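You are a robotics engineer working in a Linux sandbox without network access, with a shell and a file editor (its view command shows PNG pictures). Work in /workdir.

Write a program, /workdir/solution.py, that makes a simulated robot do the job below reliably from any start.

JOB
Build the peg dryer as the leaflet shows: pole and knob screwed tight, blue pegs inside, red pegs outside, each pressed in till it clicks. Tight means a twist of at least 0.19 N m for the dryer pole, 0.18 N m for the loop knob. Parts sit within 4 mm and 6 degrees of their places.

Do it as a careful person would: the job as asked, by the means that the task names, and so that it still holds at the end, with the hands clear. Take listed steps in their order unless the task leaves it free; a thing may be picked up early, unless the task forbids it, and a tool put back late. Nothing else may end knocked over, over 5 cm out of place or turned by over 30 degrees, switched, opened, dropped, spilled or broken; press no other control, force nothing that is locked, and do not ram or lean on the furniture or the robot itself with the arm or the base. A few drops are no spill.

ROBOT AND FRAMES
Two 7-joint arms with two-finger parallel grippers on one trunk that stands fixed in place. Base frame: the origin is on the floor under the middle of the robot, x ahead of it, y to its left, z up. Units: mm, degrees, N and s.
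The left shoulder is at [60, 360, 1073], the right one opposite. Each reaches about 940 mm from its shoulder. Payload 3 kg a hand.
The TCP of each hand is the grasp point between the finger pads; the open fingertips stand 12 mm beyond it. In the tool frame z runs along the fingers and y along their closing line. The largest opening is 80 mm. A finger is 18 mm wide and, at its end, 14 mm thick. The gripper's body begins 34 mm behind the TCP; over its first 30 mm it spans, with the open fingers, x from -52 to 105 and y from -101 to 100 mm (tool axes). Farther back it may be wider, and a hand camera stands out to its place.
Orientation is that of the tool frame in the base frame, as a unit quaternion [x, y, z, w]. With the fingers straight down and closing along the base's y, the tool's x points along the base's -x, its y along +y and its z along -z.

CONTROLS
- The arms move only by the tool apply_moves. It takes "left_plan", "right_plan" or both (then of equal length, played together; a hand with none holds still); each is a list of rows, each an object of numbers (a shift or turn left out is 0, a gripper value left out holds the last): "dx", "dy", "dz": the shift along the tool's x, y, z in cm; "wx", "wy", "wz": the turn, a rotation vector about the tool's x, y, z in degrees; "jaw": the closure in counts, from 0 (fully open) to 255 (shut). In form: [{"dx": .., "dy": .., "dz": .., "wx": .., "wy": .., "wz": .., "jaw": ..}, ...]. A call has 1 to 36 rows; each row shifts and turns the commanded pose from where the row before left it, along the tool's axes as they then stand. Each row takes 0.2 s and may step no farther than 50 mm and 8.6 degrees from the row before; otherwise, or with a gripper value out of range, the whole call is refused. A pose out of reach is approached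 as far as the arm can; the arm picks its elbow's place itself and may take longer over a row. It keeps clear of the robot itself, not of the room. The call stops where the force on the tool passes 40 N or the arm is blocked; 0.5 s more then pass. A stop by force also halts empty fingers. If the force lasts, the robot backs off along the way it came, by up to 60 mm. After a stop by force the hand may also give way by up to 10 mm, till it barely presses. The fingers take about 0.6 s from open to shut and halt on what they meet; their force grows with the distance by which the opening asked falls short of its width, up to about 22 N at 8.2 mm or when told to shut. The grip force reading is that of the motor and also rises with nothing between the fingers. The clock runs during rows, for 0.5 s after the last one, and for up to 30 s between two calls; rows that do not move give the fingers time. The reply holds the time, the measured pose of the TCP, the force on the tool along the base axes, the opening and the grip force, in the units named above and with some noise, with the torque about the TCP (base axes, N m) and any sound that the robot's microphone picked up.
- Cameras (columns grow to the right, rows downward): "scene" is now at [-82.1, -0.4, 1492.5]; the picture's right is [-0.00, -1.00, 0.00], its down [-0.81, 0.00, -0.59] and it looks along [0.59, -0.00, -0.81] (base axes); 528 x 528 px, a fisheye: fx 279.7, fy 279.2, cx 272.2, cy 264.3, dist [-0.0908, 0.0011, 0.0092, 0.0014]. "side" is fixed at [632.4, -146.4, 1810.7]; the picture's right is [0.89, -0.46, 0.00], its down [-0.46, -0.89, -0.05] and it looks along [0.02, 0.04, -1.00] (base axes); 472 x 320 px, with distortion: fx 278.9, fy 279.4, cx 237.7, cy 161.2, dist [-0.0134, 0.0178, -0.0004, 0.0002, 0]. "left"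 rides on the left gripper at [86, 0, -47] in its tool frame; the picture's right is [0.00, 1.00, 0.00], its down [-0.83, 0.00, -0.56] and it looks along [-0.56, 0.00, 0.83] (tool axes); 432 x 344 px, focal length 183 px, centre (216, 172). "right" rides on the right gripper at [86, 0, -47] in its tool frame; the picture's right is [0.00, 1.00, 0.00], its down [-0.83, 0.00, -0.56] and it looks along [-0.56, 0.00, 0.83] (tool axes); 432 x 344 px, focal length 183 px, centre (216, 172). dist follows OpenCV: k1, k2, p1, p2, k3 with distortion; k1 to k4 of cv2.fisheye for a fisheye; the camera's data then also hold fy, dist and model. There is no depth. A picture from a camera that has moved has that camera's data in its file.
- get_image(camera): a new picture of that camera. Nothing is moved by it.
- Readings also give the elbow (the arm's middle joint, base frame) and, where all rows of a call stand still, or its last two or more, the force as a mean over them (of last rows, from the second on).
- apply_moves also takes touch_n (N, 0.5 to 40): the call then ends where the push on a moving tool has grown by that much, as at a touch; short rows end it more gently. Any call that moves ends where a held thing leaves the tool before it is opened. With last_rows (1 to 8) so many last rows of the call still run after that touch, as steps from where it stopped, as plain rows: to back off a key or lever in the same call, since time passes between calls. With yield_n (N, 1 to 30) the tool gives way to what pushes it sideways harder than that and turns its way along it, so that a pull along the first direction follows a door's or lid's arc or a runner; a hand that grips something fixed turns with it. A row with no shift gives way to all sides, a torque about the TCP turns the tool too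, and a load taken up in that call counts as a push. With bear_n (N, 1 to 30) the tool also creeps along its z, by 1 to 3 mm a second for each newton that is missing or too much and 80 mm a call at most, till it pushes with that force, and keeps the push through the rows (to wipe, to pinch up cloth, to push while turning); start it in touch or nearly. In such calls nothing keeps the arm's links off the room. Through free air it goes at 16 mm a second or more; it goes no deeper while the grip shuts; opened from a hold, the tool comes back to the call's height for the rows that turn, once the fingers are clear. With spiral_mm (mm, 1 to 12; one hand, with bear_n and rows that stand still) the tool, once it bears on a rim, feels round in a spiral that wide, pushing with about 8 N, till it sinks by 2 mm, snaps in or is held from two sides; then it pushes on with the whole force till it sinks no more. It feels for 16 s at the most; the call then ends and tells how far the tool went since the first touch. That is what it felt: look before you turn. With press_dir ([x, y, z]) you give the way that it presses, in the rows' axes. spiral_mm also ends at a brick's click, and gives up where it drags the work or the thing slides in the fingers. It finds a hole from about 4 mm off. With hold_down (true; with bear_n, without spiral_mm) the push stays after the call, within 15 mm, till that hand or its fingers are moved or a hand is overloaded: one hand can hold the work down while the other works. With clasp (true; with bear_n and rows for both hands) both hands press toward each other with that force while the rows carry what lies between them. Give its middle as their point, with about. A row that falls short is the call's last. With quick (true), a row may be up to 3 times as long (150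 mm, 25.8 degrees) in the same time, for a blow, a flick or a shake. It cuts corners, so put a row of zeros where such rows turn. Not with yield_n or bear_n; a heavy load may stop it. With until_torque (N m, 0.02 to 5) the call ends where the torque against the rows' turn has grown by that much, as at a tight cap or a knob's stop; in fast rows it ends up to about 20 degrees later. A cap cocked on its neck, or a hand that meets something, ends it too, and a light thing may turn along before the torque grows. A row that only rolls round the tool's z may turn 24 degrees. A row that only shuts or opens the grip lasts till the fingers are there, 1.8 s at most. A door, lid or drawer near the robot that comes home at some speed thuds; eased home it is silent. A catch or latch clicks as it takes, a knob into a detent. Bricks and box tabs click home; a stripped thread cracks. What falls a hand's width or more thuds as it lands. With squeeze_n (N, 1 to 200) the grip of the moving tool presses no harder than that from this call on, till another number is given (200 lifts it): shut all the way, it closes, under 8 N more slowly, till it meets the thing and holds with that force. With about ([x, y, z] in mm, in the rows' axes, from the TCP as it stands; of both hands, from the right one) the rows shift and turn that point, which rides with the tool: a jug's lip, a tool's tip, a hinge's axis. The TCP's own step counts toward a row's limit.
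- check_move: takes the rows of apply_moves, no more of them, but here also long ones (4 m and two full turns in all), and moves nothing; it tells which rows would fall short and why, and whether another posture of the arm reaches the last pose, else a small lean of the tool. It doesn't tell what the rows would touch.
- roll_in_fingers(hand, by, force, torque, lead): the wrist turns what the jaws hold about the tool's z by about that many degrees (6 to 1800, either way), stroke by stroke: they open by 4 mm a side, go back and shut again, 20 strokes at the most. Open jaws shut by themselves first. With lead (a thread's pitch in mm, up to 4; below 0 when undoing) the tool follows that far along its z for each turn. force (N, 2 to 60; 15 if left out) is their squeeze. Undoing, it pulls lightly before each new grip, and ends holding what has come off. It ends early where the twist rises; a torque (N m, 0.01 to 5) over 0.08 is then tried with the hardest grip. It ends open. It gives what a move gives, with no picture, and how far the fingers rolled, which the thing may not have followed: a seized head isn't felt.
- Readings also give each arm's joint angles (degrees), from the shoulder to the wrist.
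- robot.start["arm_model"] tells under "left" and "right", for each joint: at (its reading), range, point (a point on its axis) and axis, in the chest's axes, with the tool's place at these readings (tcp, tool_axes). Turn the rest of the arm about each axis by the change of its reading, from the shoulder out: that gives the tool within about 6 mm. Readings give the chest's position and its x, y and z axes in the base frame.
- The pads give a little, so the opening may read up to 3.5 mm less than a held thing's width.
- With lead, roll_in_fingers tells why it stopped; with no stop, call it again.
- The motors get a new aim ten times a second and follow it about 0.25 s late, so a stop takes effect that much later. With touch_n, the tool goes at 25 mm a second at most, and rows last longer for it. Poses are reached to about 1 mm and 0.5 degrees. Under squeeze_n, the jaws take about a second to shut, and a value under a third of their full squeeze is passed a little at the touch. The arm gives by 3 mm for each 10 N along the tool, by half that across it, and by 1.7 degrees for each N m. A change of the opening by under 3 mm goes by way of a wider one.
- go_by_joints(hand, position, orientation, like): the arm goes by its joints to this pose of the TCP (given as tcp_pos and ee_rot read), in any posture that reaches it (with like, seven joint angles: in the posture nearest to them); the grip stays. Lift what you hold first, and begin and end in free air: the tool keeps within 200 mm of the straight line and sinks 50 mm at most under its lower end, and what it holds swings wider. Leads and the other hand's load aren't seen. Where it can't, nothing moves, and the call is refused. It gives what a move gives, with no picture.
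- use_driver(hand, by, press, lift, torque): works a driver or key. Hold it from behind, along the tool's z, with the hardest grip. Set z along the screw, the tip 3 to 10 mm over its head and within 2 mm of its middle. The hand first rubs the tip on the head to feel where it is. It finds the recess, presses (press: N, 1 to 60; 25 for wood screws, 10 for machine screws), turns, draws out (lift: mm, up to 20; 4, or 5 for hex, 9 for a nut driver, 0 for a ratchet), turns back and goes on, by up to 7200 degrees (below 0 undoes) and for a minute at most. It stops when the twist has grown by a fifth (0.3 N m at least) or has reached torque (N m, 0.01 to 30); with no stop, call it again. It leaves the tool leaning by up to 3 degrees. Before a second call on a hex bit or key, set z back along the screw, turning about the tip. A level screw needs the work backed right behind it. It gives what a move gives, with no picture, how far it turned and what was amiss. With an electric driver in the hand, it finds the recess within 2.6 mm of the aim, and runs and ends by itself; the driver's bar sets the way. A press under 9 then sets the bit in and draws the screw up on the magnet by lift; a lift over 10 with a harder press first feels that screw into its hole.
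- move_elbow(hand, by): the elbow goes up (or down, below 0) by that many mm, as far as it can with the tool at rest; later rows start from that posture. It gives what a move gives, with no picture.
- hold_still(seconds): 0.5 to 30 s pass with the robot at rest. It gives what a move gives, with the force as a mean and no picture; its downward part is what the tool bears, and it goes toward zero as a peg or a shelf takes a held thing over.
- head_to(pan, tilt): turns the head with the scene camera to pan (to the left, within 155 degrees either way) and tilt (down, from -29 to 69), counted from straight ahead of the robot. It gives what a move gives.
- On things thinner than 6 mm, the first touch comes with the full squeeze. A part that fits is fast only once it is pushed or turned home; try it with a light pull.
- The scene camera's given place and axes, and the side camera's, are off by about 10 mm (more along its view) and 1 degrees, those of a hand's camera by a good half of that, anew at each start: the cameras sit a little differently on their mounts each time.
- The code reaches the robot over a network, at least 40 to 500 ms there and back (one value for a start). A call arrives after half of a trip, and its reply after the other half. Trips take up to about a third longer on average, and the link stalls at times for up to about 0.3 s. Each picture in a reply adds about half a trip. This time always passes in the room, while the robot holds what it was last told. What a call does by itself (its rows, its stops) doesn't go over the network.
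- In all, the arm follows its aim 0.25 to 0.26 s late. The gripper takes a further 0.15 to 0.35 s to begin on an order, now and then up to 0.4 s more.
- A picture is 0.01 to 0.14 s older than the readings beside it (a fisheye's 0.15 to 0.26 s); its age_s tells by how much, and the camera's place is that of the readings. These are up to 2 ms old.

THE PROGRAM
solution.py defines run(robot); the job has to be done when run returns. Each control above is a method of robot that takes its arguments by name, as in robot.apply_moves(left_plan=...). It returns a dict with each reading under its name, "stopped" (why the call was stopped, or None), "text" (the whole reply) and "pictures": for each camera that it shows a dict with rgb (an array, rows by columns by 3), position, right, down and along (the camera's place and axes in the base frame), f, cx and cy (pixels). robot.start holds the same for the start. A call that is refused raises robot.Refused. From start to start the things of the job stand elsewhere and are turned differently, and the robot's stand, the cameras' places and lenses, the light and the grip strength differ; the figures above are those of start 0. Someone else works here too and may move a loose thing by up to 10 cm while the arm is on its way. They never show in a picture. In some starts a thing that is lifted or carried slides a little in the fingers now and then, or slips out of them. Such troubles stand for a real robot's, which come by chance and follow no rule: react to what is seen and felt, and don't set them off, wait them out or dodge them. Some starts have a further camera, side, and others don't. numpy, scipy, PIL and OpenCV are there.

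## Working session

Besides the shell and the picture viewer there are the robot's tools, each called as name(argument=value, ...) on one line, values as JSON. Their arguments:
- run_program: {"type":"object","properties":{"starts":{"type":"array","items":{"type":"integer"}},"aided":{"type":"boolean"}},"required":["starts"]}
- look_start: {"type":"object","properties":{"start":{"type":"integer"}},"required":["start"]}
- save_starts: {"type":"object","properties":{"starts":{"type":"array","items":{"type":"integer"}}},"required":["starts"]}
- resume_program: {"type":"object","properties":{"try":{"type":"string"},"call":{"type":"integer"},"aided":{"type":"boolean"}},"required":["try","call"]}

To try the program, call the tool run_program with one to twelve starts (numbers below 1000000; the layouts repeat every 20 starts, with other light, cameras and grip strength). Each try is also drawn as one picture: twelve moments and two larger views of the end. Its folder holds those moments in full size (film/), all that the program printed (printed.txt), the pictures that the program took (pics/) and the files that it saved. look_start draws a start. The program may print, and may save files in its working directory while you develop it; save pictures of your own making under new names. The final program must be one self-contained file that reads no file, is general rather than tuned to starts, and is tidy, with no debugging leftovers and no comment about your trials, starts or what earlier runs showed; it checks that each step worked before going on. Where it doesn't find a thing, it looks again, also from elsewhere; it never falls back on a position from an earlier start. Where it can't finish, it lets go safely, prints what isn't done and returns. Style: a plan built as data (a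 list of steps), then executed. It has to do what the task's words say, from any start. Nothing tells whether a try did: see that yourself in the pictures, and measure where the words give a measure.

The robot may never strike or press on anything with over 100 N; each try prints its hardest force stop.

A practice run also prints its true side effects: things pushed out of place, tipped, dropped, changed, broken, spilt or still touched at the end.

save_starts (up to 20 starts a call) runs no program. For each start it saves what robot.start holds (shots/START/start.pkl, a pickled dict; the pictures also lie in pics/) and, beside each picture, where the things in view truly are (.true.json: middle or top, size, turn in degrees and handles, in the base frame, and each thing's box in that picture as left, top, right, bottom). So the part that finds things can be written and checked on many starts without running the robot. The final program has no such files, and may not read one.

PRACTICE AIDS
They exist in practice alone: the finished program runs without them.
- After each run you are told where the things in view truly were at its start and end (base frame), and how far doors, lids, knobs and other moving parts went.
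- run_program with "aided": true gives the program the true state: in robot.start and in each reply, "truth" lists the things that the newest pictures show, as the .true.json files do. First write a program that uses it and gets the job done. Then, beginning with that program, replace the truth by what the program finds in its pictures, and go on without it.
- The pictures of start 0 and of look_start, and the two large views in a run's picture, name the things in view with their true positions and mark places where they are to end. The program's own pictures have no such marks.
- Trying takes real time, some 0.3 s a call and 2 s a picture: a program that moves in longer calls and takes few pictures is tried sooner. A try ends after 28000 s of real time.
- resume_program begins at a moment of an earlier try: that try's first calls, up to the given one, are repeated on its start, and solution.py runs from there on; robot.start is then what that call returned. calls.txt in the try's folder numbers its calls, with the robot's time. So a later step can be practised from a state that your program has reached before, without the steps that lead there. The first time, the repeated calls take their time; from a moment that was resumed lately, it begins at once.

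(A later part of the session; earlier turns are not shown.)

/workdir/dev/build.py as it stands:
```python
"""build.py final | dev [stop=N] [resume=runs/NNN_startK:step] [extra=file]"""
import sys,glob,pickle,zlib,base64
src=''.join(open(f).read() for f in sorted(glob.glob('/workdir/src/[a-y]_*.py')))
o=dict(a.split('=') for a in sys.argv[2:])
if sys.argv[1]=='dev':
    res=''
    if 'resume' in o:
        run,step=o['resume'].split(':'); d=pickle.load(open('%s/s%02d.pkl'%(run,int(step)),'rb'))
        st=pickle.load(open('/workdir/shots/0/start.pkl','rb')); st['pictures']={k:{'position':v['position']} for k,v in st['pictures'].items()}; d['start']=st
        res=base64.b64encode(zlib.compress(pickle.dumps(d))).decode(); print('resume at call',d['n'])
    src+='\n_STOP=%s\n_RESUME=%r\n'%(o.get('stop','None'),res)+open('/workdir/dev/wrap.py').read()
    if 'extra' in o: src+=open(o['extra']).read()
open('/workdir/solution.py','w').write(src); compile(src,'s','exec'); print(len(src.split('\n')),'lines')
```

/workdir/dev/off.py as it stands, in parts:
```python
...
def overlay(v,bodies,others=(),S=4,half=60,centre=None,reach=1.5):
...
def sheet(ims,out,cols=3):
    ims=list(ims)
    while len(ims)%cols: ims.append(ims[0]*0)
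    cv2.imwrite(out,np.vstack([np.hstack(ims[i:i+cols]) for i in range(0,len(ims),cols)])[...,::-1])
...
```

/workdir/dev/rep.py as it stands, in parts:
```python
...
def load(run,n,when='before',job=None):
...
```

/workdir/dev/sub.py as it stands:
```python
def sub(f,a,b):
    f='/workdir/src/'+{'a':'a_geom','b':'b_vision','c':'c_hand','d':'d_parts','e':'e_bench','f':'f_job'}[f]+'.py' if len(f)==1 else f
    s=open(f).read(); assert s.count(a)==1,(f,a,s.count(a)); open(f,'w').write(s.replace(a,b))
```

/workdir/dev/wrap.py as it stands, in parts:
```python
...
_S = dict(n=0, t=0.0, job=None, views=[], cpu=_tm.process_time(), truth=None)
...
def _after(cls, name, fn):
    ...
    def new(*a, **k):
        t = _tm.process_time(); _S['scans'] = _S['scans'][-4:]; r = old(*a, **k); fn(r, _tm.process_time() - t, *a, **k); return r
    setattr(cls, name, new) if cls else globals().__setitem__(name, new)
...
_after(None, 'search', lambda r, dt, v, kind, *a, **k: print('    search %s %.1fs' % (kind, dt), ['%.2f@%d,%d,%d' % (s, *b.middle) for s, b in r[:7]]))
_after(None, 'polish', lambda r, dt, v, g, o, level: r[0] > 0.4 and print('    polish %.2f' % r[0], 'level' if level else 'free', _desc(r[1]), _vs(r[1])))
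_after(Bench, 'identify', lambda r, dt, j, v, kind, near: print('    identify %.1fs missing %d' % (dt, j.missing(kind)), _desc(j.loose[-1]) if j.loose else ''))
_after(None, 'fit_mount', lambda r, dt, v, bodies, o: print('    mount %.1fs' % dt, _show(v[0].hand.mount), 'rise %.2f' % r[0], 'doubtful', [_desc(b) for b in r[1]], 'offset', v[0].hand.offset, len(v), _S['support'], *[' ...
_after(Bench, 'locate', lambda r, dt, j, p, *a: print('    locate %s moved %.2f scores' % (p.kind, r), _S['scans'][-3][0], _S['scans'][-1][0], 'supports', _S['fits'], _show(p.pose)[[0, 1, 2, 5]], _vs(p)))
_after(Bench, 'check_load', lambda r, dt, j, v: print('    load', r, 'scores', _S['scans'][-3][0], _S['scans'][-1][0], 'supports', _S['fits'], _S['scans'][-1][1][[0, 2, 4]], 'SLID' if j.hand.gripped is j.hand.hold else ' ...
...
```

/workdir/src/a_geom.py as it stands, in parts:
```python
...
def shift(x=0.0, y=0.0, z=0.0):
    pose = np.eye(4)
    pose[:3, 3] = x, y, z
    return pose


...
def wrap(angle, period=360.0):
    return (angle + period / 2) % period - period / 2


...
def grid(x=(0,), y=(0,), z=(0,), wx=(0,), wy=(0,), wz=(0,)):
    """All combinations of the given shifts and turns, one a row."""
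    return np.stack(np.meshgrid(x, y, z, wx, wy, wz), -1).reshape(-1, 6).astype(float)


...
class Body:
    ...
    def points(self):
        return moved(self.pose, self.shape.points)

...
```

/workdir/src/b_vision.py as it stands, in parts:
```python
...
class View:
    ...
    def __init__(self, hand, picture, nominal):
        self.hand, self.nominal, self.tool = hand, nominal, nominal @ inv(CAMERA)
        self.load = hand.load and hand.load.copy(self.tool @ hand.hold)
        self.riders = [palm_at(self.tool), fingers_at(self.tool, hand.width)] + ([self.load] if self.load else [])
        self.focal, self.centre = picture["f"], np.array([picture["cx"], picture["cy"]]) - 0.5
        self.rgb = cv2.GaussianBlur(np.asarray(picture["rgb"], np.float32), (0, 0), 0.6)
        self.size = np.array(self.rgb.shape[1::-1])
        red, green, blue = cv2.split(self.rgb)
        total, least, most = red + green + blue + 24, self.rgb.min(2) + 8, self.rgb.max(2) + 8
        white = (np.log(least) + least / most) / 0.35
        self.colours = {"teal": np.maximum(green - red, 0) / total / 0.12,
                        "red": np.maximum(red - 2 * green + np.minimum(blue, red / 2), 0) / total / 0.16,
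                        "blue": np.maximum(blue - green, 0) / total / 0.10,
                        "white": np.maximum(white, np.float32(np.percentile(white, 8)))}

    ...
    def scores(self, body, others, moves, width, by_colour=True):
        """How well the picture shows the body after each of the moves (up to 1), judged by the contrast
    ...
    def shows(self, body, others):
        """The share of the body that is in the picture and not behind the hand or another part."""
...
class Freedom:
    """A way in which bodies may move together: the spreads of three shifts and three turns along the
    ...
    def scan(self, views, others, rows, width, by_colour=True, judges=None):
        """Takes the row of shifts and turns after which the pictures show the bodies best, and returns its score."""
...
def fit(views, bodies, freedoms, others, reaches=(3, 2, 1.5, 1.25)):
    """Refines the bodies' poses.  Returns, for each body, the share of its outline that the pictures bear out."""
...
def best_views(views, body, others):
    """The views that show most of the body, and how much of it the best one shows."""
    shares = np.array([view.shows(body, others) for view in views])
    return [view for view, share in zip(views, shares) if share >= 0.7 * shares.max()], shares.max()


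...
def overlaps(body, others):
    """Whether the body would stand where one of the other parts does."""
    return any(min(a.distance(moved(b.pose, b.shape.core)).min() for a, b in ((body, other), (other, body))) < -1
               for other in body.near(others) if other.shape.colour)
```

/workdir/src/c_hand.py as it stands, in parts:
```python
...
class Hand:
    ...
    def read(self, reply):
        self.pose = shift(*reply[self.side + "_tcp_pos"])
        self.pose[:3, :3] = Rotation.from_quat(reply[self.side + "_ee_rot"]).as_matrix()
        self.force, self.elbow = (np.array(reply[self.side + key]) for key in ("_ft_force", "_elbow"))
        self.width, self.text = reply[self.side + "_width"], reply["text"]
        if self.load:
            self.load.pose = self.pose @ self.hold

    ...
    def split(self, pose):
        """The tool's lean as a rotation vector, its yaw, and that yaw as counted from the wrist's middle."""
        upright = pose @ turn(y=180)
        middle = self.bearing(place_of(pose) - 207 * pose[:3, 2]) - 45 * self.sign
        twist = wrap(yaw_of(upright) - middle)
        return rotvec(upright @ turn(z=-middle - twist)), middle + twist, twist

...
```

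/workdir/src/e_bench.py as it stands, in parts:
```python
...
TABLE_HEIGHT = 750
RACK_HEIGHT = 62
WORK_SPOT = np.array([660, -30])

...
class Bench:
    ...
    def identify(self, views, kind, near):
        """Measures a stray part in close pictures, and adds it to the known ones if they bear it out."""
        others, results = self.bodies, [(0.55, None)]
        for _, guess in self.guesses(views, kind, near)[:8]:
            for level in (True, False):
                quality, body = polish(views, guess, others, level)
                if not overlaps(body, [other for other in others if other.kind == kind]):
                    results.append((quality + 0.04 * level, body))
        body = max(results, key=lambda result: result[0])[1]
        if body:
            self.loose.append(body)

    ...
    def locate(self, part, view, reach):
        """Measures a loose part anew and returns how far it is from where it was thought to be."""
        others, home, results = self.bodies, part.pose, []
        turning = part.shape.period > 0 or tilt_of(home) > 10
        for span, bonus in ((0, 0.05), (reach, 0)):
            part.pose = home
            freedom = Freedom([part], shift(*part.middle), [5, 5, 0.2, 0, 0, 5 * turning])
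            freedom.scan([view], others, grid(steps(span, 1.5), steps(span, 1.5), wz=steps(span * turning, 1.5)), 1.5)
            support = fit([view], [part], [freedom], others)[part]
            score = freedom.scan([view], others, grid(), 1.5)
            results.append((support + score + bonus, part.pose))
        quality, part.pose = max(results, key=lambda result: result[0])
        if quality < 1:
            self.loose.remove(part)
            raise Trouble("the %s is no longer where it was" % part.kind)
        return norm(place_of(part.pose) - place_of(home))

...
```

```bash
cd /workdir; sed -i 's/np.percentile(white, 8)/np.percentile(white, 12)/' src/b_vision.py; cat > /tmp/t.py <<'EOF'
exec(open('/workdir/dev/rep.py').read().split("if __name__")[0])
def comp(vs,b,others):
    views,share=best_views(vs,b,others); f=Freedom([b],shift(*b.middle),[.01]*6)
    return 'sup %.2f'%fit(views,[b],[f],others)[b],['%.2f'%f.scan(views,others,grid(),1,c) for c in (True,False)],'per view',['%.2f/%.2f'%(v.scores(b,others,np.eye(4)[None],1.5)[0],v.shows(b,others)) for v in vs],'low %.1f'%(b.points[:,2].min()-749)
ims=[]
for run,kind,ns,near in [('021_start8','arm',[187,189,191,193],(843,267,789)),('021_start9','arm',[312,314,316,318],(700,465,810))]:
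    j,_=load(run,ns[-1]); vs=[load(run,n,job=j)[1] for n in ns]; n=len(j.loose); o=j.bodies; j.identify(vs,kind,np.array(near))
    if len(j.loose)>n:
        b=j.loose[-1]; print(b.middle,comp(vs,b,o)); ims+=[overlay(v,[b],o,S=1,half=None) for v in vs]
sheet(ims,'/tmp/o.png',4)
EOF
python3 /tmp/t.py
```

```text
[699.87 465.12 801.07] ('sup 0.86', ['0.58', '0.74'], 'per view', ['0.97/1.00', '0.79/1.00', '0.61/1.00', '0.01/1.00'], 'low -8.9')
```

View /tmp/o.png

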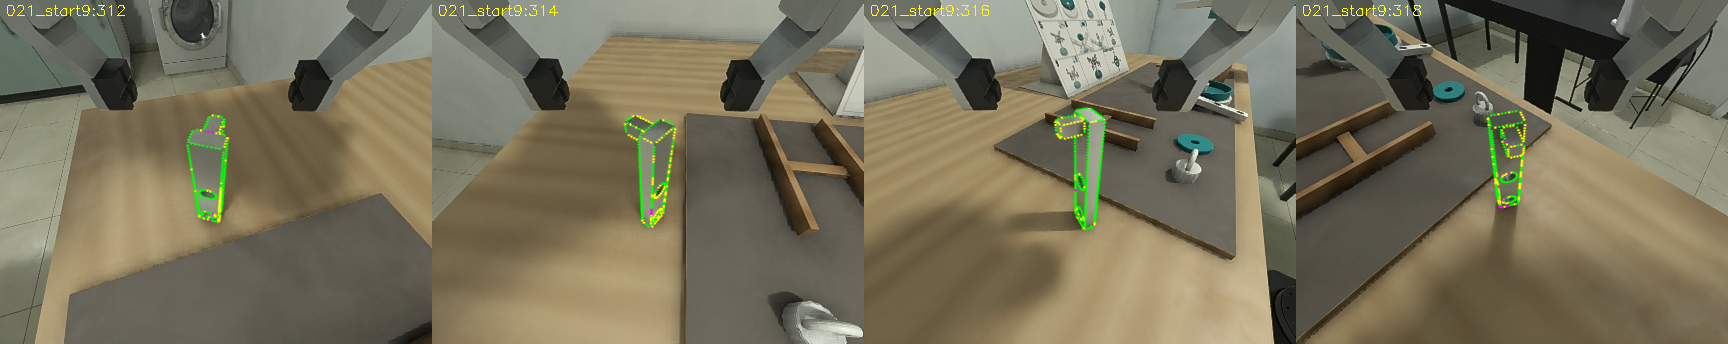

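```bash
cd /workdir; cat > /tmp/p.py <<'EOF'
exec(open('/workdir/dev/sub.py').read())
sub('e','results = self.bodies, [(0.55, None)]','results = self.bodies, [(0.6, None)]')
sub('e','''                if not overlaps(body, [other for other in others if other.kind == kind]):
''','''                sunk = self.table - body.points[:, 2].min()
                if sunk < BOARD + 2 and not overlaps(body, [other for other in others if other.kind == kind]):
''')
sub('e','RACK_HEIGHT = 62\n','BOARD = 9\nRACK_HEIGHT = 62\n')
sub('e','''            score = freedom.scan([view], others, grid(), 1.5)
            results.append((support + score + bonus, part.pose))
''','''            score = max(freedom.scan([view], others, grid(), 1.5, False) - 0.15, freedom.scan([view], others, grid(), 1.5))
            results.append((support + score + bonus, part.pose))
''')
sub('/workdir/dev/wrap.py',"""scores' % (p.kind, r), _S['scans'][-3][0], _S['scans'][-1][0],""","""scores' % (p.kind, r), _S['scans'][-4][0], _S['scans'][-1][0], 'any', _S['scans'][-2][0],""")
sub('/workdir/dev/wrap.py',"_S['scans'] = _S['scans'][-4:]","_S['scans'] = _S['scans'][-6:]")
sub('/workdir/dev/wrap.py',"r[0] > 0.4 and print('    polish","r[0] > 0.6 and print('    polish")
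EOF
python3 /tmp/p.py; (echo "_DROPS = dict(foot=0, dish=0, pole=0, hub=0, arm=0.15, disc=0.5, knob=0.6, peg=0.6)"; cat dev/x_drop.py) > /tmp/x.py; python3 dev/build.py dev extra=/tmp/x.py; python3 dev/dry.py 3 5; (for k in peg knob disc hub arm; do python3 dev/drop.py $k 40; done > /tmp/d1.txt 2>&1 &)
```

```text
2084 lines
layout 3 True set-downs 1 clock 921 cpu 11
layout 5 True set-downs 1 clock 921 cpu 10
```

run_program(starts=[10,11], aided=true)

```text
start 10: the program ran to its end; ended at 1197 s after 522 calls; force stops 0; side effects: none; picture: runs/022_start10/film.png
truly, at the start (base frame, mm): weighted foot middle [755.0, -25.0, 767.0], turned -89.0 degrees; drip dish middle [817.0, -249.0, 758.0], turned -89.0 degrees; square hub middle [623.0, 139.0, 760.0], turned -89.0 degrees; lock disc middle [622.0, 234.0, 753.0], turned -89.0 degrees; dryer arm middle [709.0, 255.0, 766.0], turned -89.0 degrees; dryer arm middle [761.0, 255.0, 766.0], turned -89.0 degrees; dryer arm middle [813.0, 256.0, 766.0], turned -89.0 degrees; dryer arm middle [865.0, 256.0, 766.0], turned -89.0 degrees; dryer pole middle [828.0, -399.0, 855.0], turned -89.0 degrees; loop knob middle [622.0, 324.0, 770.0], turned -89.0 degrees; fork peg middle [620.0, -359.0, 790.0], turned -89.0 degrees; fork peg middle [665.0, -358.0, 790.0], turned -89.0 degrees; fork peg middle [619.0, -269.0, 790.0], turned -89.0 degrees; fork peg middle [664.0, -223.0, 790.0], turned -89.0 degrees; fork peg middle [620.0, -314.0, 790.0], turned -89.0 degrees; fork peg middle [665.0, -313.0, 790.0], turned -89.0 degrees
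truly, at the end (base frame, mm): weighted foot middle [660.0, -34.0, 767.0], turned -92.0 degrees; drip dish middle [661.0, -33.0, 772.0], turned -90.0 degrees; square hub middle [660.0, -34.0, 922.0], turned -120.0 degrees; lock disc middle [661.0, -34.0, 949.0], turned -96.0 degrees; dryer arm middle [724.0, -71.0, 931.0], turned -30.0 degrees; dryer arm middle [598.0, 3.0, 930.0], turned 149.0 degrees; dryer arm middle [697.0, 28.0, 931.0], turned 60.0 degrees; dryer arm middle [623.0, -98.0, 931.0], turned -120.0 degrees; dryer pole middle [660.0, -34.0, 870.0], turned -57.0 degrees; loop knob middle [660.0, -34.0, 975.0], turned -173.0 degrees; fork peg middle [623.0, -98.0, 924.0], turned -109.0 degrees; fork peg middle [600.0, -137.0, 924.0], turned -90.0 degrees; fork peg middle [598.0, 3.0, 924.0], turned -106.0 degrees; fork peg middle [764.0, -94.0, 924.0], turned -59.0 degrees; fork peg middle [697.0, 28.0, 924.0], turned -120.0 degrees; fork peg middle [720.0, 68.0, 924.0], turned -92.0 degrees
'foot': 0.97, 'dish': 0.84, 'pole': 0.0, 'hub': 0.95, 'arm': 0.0, 'disc': 0.97} ft[660.1 -34.1] pe[660.3 -33.9] hb[660.2 -34.5 911.2 -30.3   0.6] (est-true [ 0.3  0.1 -0.1] tilt 0) YAWS foot -92.0 hub -120.0 pole -57.0 knob -173.0
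done: press in the red peg on arm 3
== STEP 26 press in the red peg on arm 4 (call 511, t 1169, cpu 194)
    plan 0.0s red peg [ 665. -358.  790.] tilt 0 right cost 0 width 20 yaw 90 lean 0
  #512 t1173 R14 [665.9, -357.2, 888.6] yaw 90 tilt 0.2 F [0.7, 0.2, 0.4] T [-0.02, 0.02, 0.01] w 35.6 q7 -91 sw 0 
  #513 look right
    locate red peg moved 1.14 scores 1.0 1.0 any 0.82 supports [0.87, 0.87] [ 665.35 -356.94  756.82   -0.  ] (est-true [ 0.4  0.1 -0.2] tilt 0)
  #514 t1177 R15 [664.9, -358.2, 827.2] yaw 90 tilt 0.2 F [-0.2, -0.1, 0.4] T [0.04, -0.01, -0.02] w 35.6 q7 -91 sw 2 
  #515 look right
    locate red peg moved 0.37 scores 1.0 1.0 any 0.88 supports [0.85, 0.94] [ 665.33 -357.31  756.77   -0.  ] (est-true [ 0.3 -0.3 -0.2] tilt 0)
  #516 t1180 R10 [665.1, -358.2, 897.0] yaw 90 tilt 0.1 F [-0.5, -0.3, -0.4] T [-0.01, -0.01, -0.01] w 18.3 q7 -91 sw 1 
  #517 t1184 R13 [599.3, -137.3, 1042.7] yaw 89 tilt 0.2 F [0.1, 0.3, -0.5] T [0.0, -0.03, -0.01] w 18.3 q7 -66 sw -1 
  #518 look right
    load True scores 0.68 0.69 supports [0.59, 0.59] [-2.36  0.91  1.18]  hold-anchor [-0.39  0.03 -0.2   0.08  0.27 -0.  ] (est-true [ 0.3 -1.1  0.5] tilt 0) 0.3s
    dryer 0.3s table 749.34 {'foot': 0.74, 'dish': 0.75, 'pole': 0.92, 'hub': 0.81, 'arm': 0.94, 'disc': 0.95} ft[660.2 -34.2] pe[660.3 -34.1] hb[660.2 -34.7 911.1 -29.8   0.3] (est-true [ 0.3 -0.1 -0.1] tilt 0) YAWS foot -92.0 hub -120.0 pole -57.0 knob -173.0
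  #519 t1191 R31 TOUCH [599.7, -139.5, 960.8] yaw 89 tilt 0.0 F [0.5, 0.1, 2.8] T [0.06, -0.05, 0.0] w 18.3 q7 -66 sw -2 >> heard: snap
    lowered red peg off [ 0.1  -0.84 -0.64]
  #520 t1193 R8 [600.2, -140.9, 1018.9] yaw 89 tilt 0.0 F [0.4, -0.1, 0.0] T [0.01, 0.03, -0.02] w 36.2 q7 -66 sw -1 
  #521 look right
    dryer 0.3s table 749.34 {'foot': 0.8, 'dish': 0.73, 'pole': 0.96, 'hub': 0.8, 'arm': 0.91, 'disc': 0.9} ft[660.2 -34.4] pe[660.3 -34.3] hb[660.3 -34.8 911.1 -29.8   0.2] (est-true [ 0.3 -0.3 -0.1] tilt 0) YAWS foot -92.0 hub -120.0 pole -57.0 knob -173.0
done: press in the red peg on arm 4
== STEP 27 take the hands away (call 521, t 1193, cpu 195)
  #522 t1197 R13 [469.5, -400.0, 1049.6] yaw -0 tilt 0.2 F [0.0, 0.0, 1.4] T [0.01, 0.04, 0.01] w 36.2 q7 -4 sw -2 
done: take the hands away
== END t 1197 cpu 195

start 11: the program ran to its end; ended at 1144 s after 471 calls; force stops 0; side effects: none; picture: runs/022_start11/film.png
truly, at the start (base frame, mm): weighted foot middle [764.0, -22.0, 767.0], turned -90.0 degrees; drip dish middle [824.0, -247.0, 758.0], turned -90.0 degrees; square hub middle [634.0, 143.0, 760.0], turned -90.0 degrees; lock disc middle [635.0, 238.0, 753.0], turned -90.0 degrees; dryer arm middle [722.0, 258.0, 766.0], turned -90.0 degrees; dryer arm middle [774.0, 258.0, 766.0], turned -90.0 degrees; dryer arm middle [826.0, 258.0, 766.0], turned -90.0 degrees; dryer arm middle [878.0, 258.0, 766.0], turned -90.0 degrees; dryer pole middle [834.0, -397.0, 855.0], turned -90.0 degrees; loop knob middle [635.0, 328.0, 770.0], turned -90.0 degrees; fork peg middle [626.0, -355.0, 790.0], turned -90.0 degrees; fork peg middle [671.0, -355.0, 790.0], turned -90.0 degrees; fork peg middle [627.0, -265.0, 790.0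], turned -90.0 degrees; fork peg middle [672.0, -220.0, 790.0], turned -90.0 degrees; fork peg middle [626.0, -310.0, 790.0], turned -90.0 degrees; fork peg middle [671.0, -310.0, 790.0], turned -90.0 degrees
truly, at the end (base frame, mm): weighted foot middle [661.0, -29.0, 767.0], turned -100.0 degrees; drip dish middle [660.0, -28.0, 772.0], turned -98.0 degrees; square hub middle [661.0, -29.0, 922.0], turned -117.0 degrees; lock disc middle [661.0, -29.0, 949.0], turned -109.0 degrees; dryer arm middle [726.0, -62.0, 931.0], turned -28.0 degrees; dryer arm middle [596.0, 5.0, 931.0], turned 153.0 degrees; dryer arm middle [695.0, 36.0, 931.0], turned 62.0 degrees; dryer arm middle [628.0, -94.0, 931.0], turned -117.0 degrees; dryer pole middle [661.0, -29.0, 870.0], turned -66.0 degrees; loop knob middle [661.0, -29.0, 975.0], turned -173.0 degrees; fork peg middle [628.0, -94.0, 924.0], turned -118.0 degrees; fork peg middle [606.0, -135.0, 924.0], turned -118.0 degrees; fork peg middle [596.0, 5.0, 924.0], turned -102.0 degrees; fork peg middle [767.0, -83.0, 924.0], turned -88.0 degrees; fork peg middle [695.0, 36.0, 924.0], turned -118.0 degrees; fork peg middle [717.0, 77.0, 924.0], turned -100.0 degrees
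 as the arm can: row 1
  #458 t1115 R4 [665.9, -325.4, 939.2] yaw 135 tilt 0.2 F [-0.7, -0.3, 0.3] T [-0.01, -0.01, 0.01] w 36.1 q7 -127 sw -5 
  #459 look right
    locate red peg moved 0.44 scores 0.97 0.97 any 0.82 supports [0.81, 0.81] [ 664.32 -325.03  810.14    0.02] (est-true [ 0.3 -0.1 -0.9] tilt 0)
  #460 t1119 R14 [664.0, -324.1, 879.8] yaw 135 tilt 0.2 F [0.3, 0.2, 0.1] T [-0.01, -0.01, -0.02] w 36.1 q7 -126 sw -6 
  #461 look right
    locate red peg moved 0.43 scores 0.84 0.84 any 0.9 supports [0.93, 0.93] [ 664.19 -324.62  810.09    0.02] (est-true [ 0.1  0.3 -0.9] tilt 0)
  #462 t1121 R5 [662.3, -323.7, 888.8] yaw 135 tilt 0.2 F [-0.6, -0.6, -0.4] T [0.01, 0.03, -0.02] w 18.4 q7 -126 sw -6 
  #463 t1124 R13 [606.1, -136.4, 1041.5] yaw 107 tilt 0.1 F [0.6, 0.1, 0.1] T [-0.02, 0.02, -0.02] w 18.4 q7 -83 sw -3 
  #464 look right
    load True scores 0.87 0.87 supports [0.85, 0.88] [-0.94  0.15  1.34]  hold-anchor [-0.18 -0.14 -0.27 -0.69  0.91  0.  ] (est-true [ 0.2  0.6 -0.7] tilt 1) 0.3s
    dryer 0.2s table 749.06 {'foot': 0.74, 'dish': 0.77, 'pole': 0.89, 'hub': 0.91, 'arm': 0.91, 'disc': 0.86} ft[660.8 -29.4] pe[660.7 -29.1] hb[661.7 -28.6 911.1 -27.3   0.5] (est-true [-0.3 -0.1 -0.2] tilt 0) YAWS foot -100.0 hub -118.0 pole -66.0 knob -173.0
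  #465 t1131 R31 TOUCH [606.4, -133.4, 971.5] yaw 107 tilt 1.1 F [-0.1, -1.0, 0.5] T [-0.02, -0.02, -0.02] w 18.4 q7 -82 sw -5 
  #466 t1132 R12 TOUCH [606.3, -132.6, 972.1] yaw 107 tilt 1.2 F [-0.3, -1.5, 2.0] T [-0.03, 0.0, 0.02] w 18.4 q7 -82 sw -5 
  #467 t1134 R12 TOUCH [607.3, -133.7, 971.3] yaw 107 tilt 1.1 F [-1.3, -0.9, 0.0] T [-0.05, 0.05, 0.01] w 18.4 q7 -82 sw -5 
  #468 t1137 R12 TOUCH [606.1, -133.2, 960.0] yaw 107 tilt 1.1 F [-0.7, -1.1, 0.9] T [-0.09, 0.01, 0.02] w 18.4 q7 -81 sw -6 >> heard: snap
    lowered red peg off [-0.17  0.91 -0.18]
  #469 t1139 R8 [605.2, -132.7, 1019.3] yaw 107 tilt 1.1 F [-0.6, 0.1, 0.5] T [0.0, 0.03, 0.04] w 35.5 q7 -82 sw -4 
  #470 look right
    dryer 0.3s table 749.06 {'foot': 0.67, 'dish': 0.7, 'pole': 0.92, 'hub': 0.93, 'arm': 0.94, 'disc': 0.77} ft[660.6 -29.5] pe[660.6 -28.9] hb[661.5 -28.2 911.1 -27.1   0.7] (est-true [-0.4  0.1 -0.2] tilt 0) YAWS foot -100.0 hub -117.0 pole -66.0 knob -173.0
done: press in the red peg on arm 4
== STEP 27 take the hands away (call 470, t 1139, cpu 205)
  #471 t1144 R16 [470.0, -397.6, 1049.1] yaw 0 tilt 0.2 F [-0.5, 0.3, -0.2] T [-0.04, 0.01, 0.02] w 35.5 q7 -8 sw 3 
done: take the hands away
== END t 1144 cpu 205
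```

```bash
cd /workdir; for r in 022_start10 022_start11; do grep -v '^ ' runs/$r/printed.txt | grep -v '^done' | cut -c1-150; echo; done; cat /tmp/d1.txt | grep -v '^OK'
```

```text
== STEP 0 move the hands aside (call 0, t 0, cpu 0)
== STEP 1 find the parts on the left (call 2, t 4, cpu 0)
== STEP 2 find the parts on the right (call 19, t 37, cpu 12)
== STEP 3 stand the foot within reach (call 38, t 71, cpu 20)
== STEP 4 lay the dish on the foot (call 49, t 93, cpu 21)
== STEP 5 start the pole on its thread (call 60, t 114, cpu 22)
== STEP 6 screw the pole down (call 73, t 144, cpu 23)
== STEP 7 tighten the pole (call 89, t 186, cpu 23)
== STEP 8 measure the pole (call 104, t 212, cpu 24)
== STEP 9 put the hub on (call 112, t 230, cpu 24)
== STEP 10 put arm 1 in (call 124, t 255, cpu 26)
== STEP 11 put arm 2 in (call 138, t 280, cpu 28)
== STEP 12 put arm 3 in (call 149, t 303, cpu 29)
== STEP 13 put arm 4 in (call 159, t 326, cpu 30)
== STEP 14 lay the disc on (call 187, t 398, cpu 51)
!!!! INJECTED DROP disc row 4 at [575.61 163.82 879.78]
lay the disc on: the part slipped out of the fingers
== STEP 15 start the knob on its thread (call 224, t 470, cpu 57)
!!!! INJECTED DROP knob row 14 at [578.81 161.08 911.78]
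start the knob on its thread: the part slipped out of the fingers
== STEP 16 screw the knob down (call 264, t 594, cpu 126)
== STEP 17 tighten the knob (call 297, t 679, cpu 129)
== STEP 18 measure the arms (call 312, t 707, cpu 131)
== STEP 19 press in the blue peg on arm 1 (call 319, t 721, cpu 133)
== STEP 20 press in the blue peg on arm 2 (call 340, t 763, cpu 134)
== STEP 21 press in the blue peg on arm 3 (call 351, t 788, cpu 136)
== STEP 22 press in the blue peg on arm 4 (call 362, t 814, cpu 137)
!!!! INJECTED DROP blue peg row 5 at [ 622.11 -191.59 1006.82]
press in the blue peg on arm 4: the part slipped out of the fingers
== STEP 23 press in the red peg on arm 1 (call 399, t 907, cpu 153)
!!!! INJECTED DROP red peg row 6 at [ 752.36 -111.5  1030.18]
press in the red peg on arm 1: the part slipped out of the fingers
== STEP 24 press in the red peg on arm 2 (call 435, t 996, cpu 164)
!!!! INJECTED DROP red peg row 0 at [ 618.04 -223.61  916.45]
press in the red peg on arm 2: the part slipped out of the fingers
== STEP 25 press in the red peg on arm 3 (call 472, t 1078, cpu 178)
!!!! INJECTED DROP red peg row 4 at [ 672.6  -257.83  999.43]
press in the red peg on arm 3: the part slipped out of the fingers
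== STEP 26 press in the red peg on arm 4 (call 511, t 1169, cpu 194)
== STEP 27 take the hands away (call 521, t 1193, cpu 195)
== END t 1197 cpu 195

== STEP 0 move the hands aside (call 0, t 0, cpu 0)
== STEP 1 find the parts on the left (call 2, t 4, cpu 0)
== STEP 2 find the parts on the right (call 19, t 39, cpu 13)
== STEP 3 stand the foot within reach (call 37, t 74, cpu 21)
== STEP 4 lay the dish on the foot (call 48, t 98, cpu 22)
== STEP 5 start the pole on its thread (call 58, t 118, cpu 22)
== STEP 6 screw the pole down (call 71, t 150, cpu 23)
== STEP 7 tighten the pole (call 87, t 191, cpu 24)
== STEP 8 measure the pole (call 102, t 218, cpu 25)
== STEP 9 put the hub on (call 110, t 236, cpu 25)
== STEP 10 put arm 1 in (call 134, t 302, cpu 44)
== STEP 11 put arm 2 in (call 144, t 323, cpu 45)
== STEP 12 put arm 3 in (call 155, t 346, cpu 46)
== STEP 13 put arm 4 in (call 165, t 369, cpu 47)
== STEP 14 lay the disc on (call 192, t 443, cpu 71)
!!!! INJECTED DROP disc row 12 at [ 661.41  -28.27 1015.48]
lay the disc on: the part slipped out of the fingers
== STEP 15 start the knob on its thread (call 220, t 499, cpu 77)
!!!! INJECTED DROP knob row 8 at [572.43 198.71 905.53]
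start the knob on its thread: the part slipped out of the fingers
== STEP 16 screw the knob down (call 277, t 678, cpu 160)
== STEP 17 tighten the knob (call 310, t 763, cpu 163)
== STEP 18 measure the arms (call 325, t 792, cpu 165)
== STEP 19 press in the blue peg on arm 1 (call 332, t 807, cpu 167)
!!!! INJECTED DROP blue peg row 3 at [ 702.51 -152.01  982.04]
press in the blue peg on arm 1: the part slipped out of the fingers
== STEP 20 press in the blue peg on arm 2 (call 367, t 898, cpu 181)
== STEP 21 press in the blue peg on arm 3 (call 378, t 923, cpu 182)
== STEP 22 press in the blue peg on arm 4 (call 388, t 949, cpu 184)
== STEP 23 press in the red peg on arm 1 (call 398, t 974, cpu 186)
== STEP 24 press in the red peg on arm 2 (call 409, t 998, cpu 187)
== STEP 25 press in the red peg on arm 3 (call 419, t 1022, cpu 188)
== STEP 26 press in the red peg on arm 4 (call 429, t 1048, cpu 190)
!!!! INJECTED DROP red peg row 0 at [ 658.79 -309.68  926.46]
press in the red peg on arm 4: the part slipped out of the fingers
== STEP 27 take the hands away (call 470, t 1139, cpu 205)
== END t 1144 cpu 205

   TROUBLE 26 press in the red peg on arm 4 no red peg is to be seen where it can be gripped ['go', 'install', 'fetch']
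FAIL seed 4 step 24 rest 2 at [593. -94.] lev 0 r 93 yaw 136 moves 0 carries 1 cpu 16
peg 39 of 40
knob 40 of 40
disc 40 of 40
hub 40 of 40
   TROUBLE 13 put arm 4 in the arm can't be gripped so that it goes in ['go', 'install', 'fetch']
FAIL seed 26 step 13 rest 1 at [812. 179.] lev 0 r 259 yaw -173 moves 0 carries 8 cpu 6
arm 39 of 40
```

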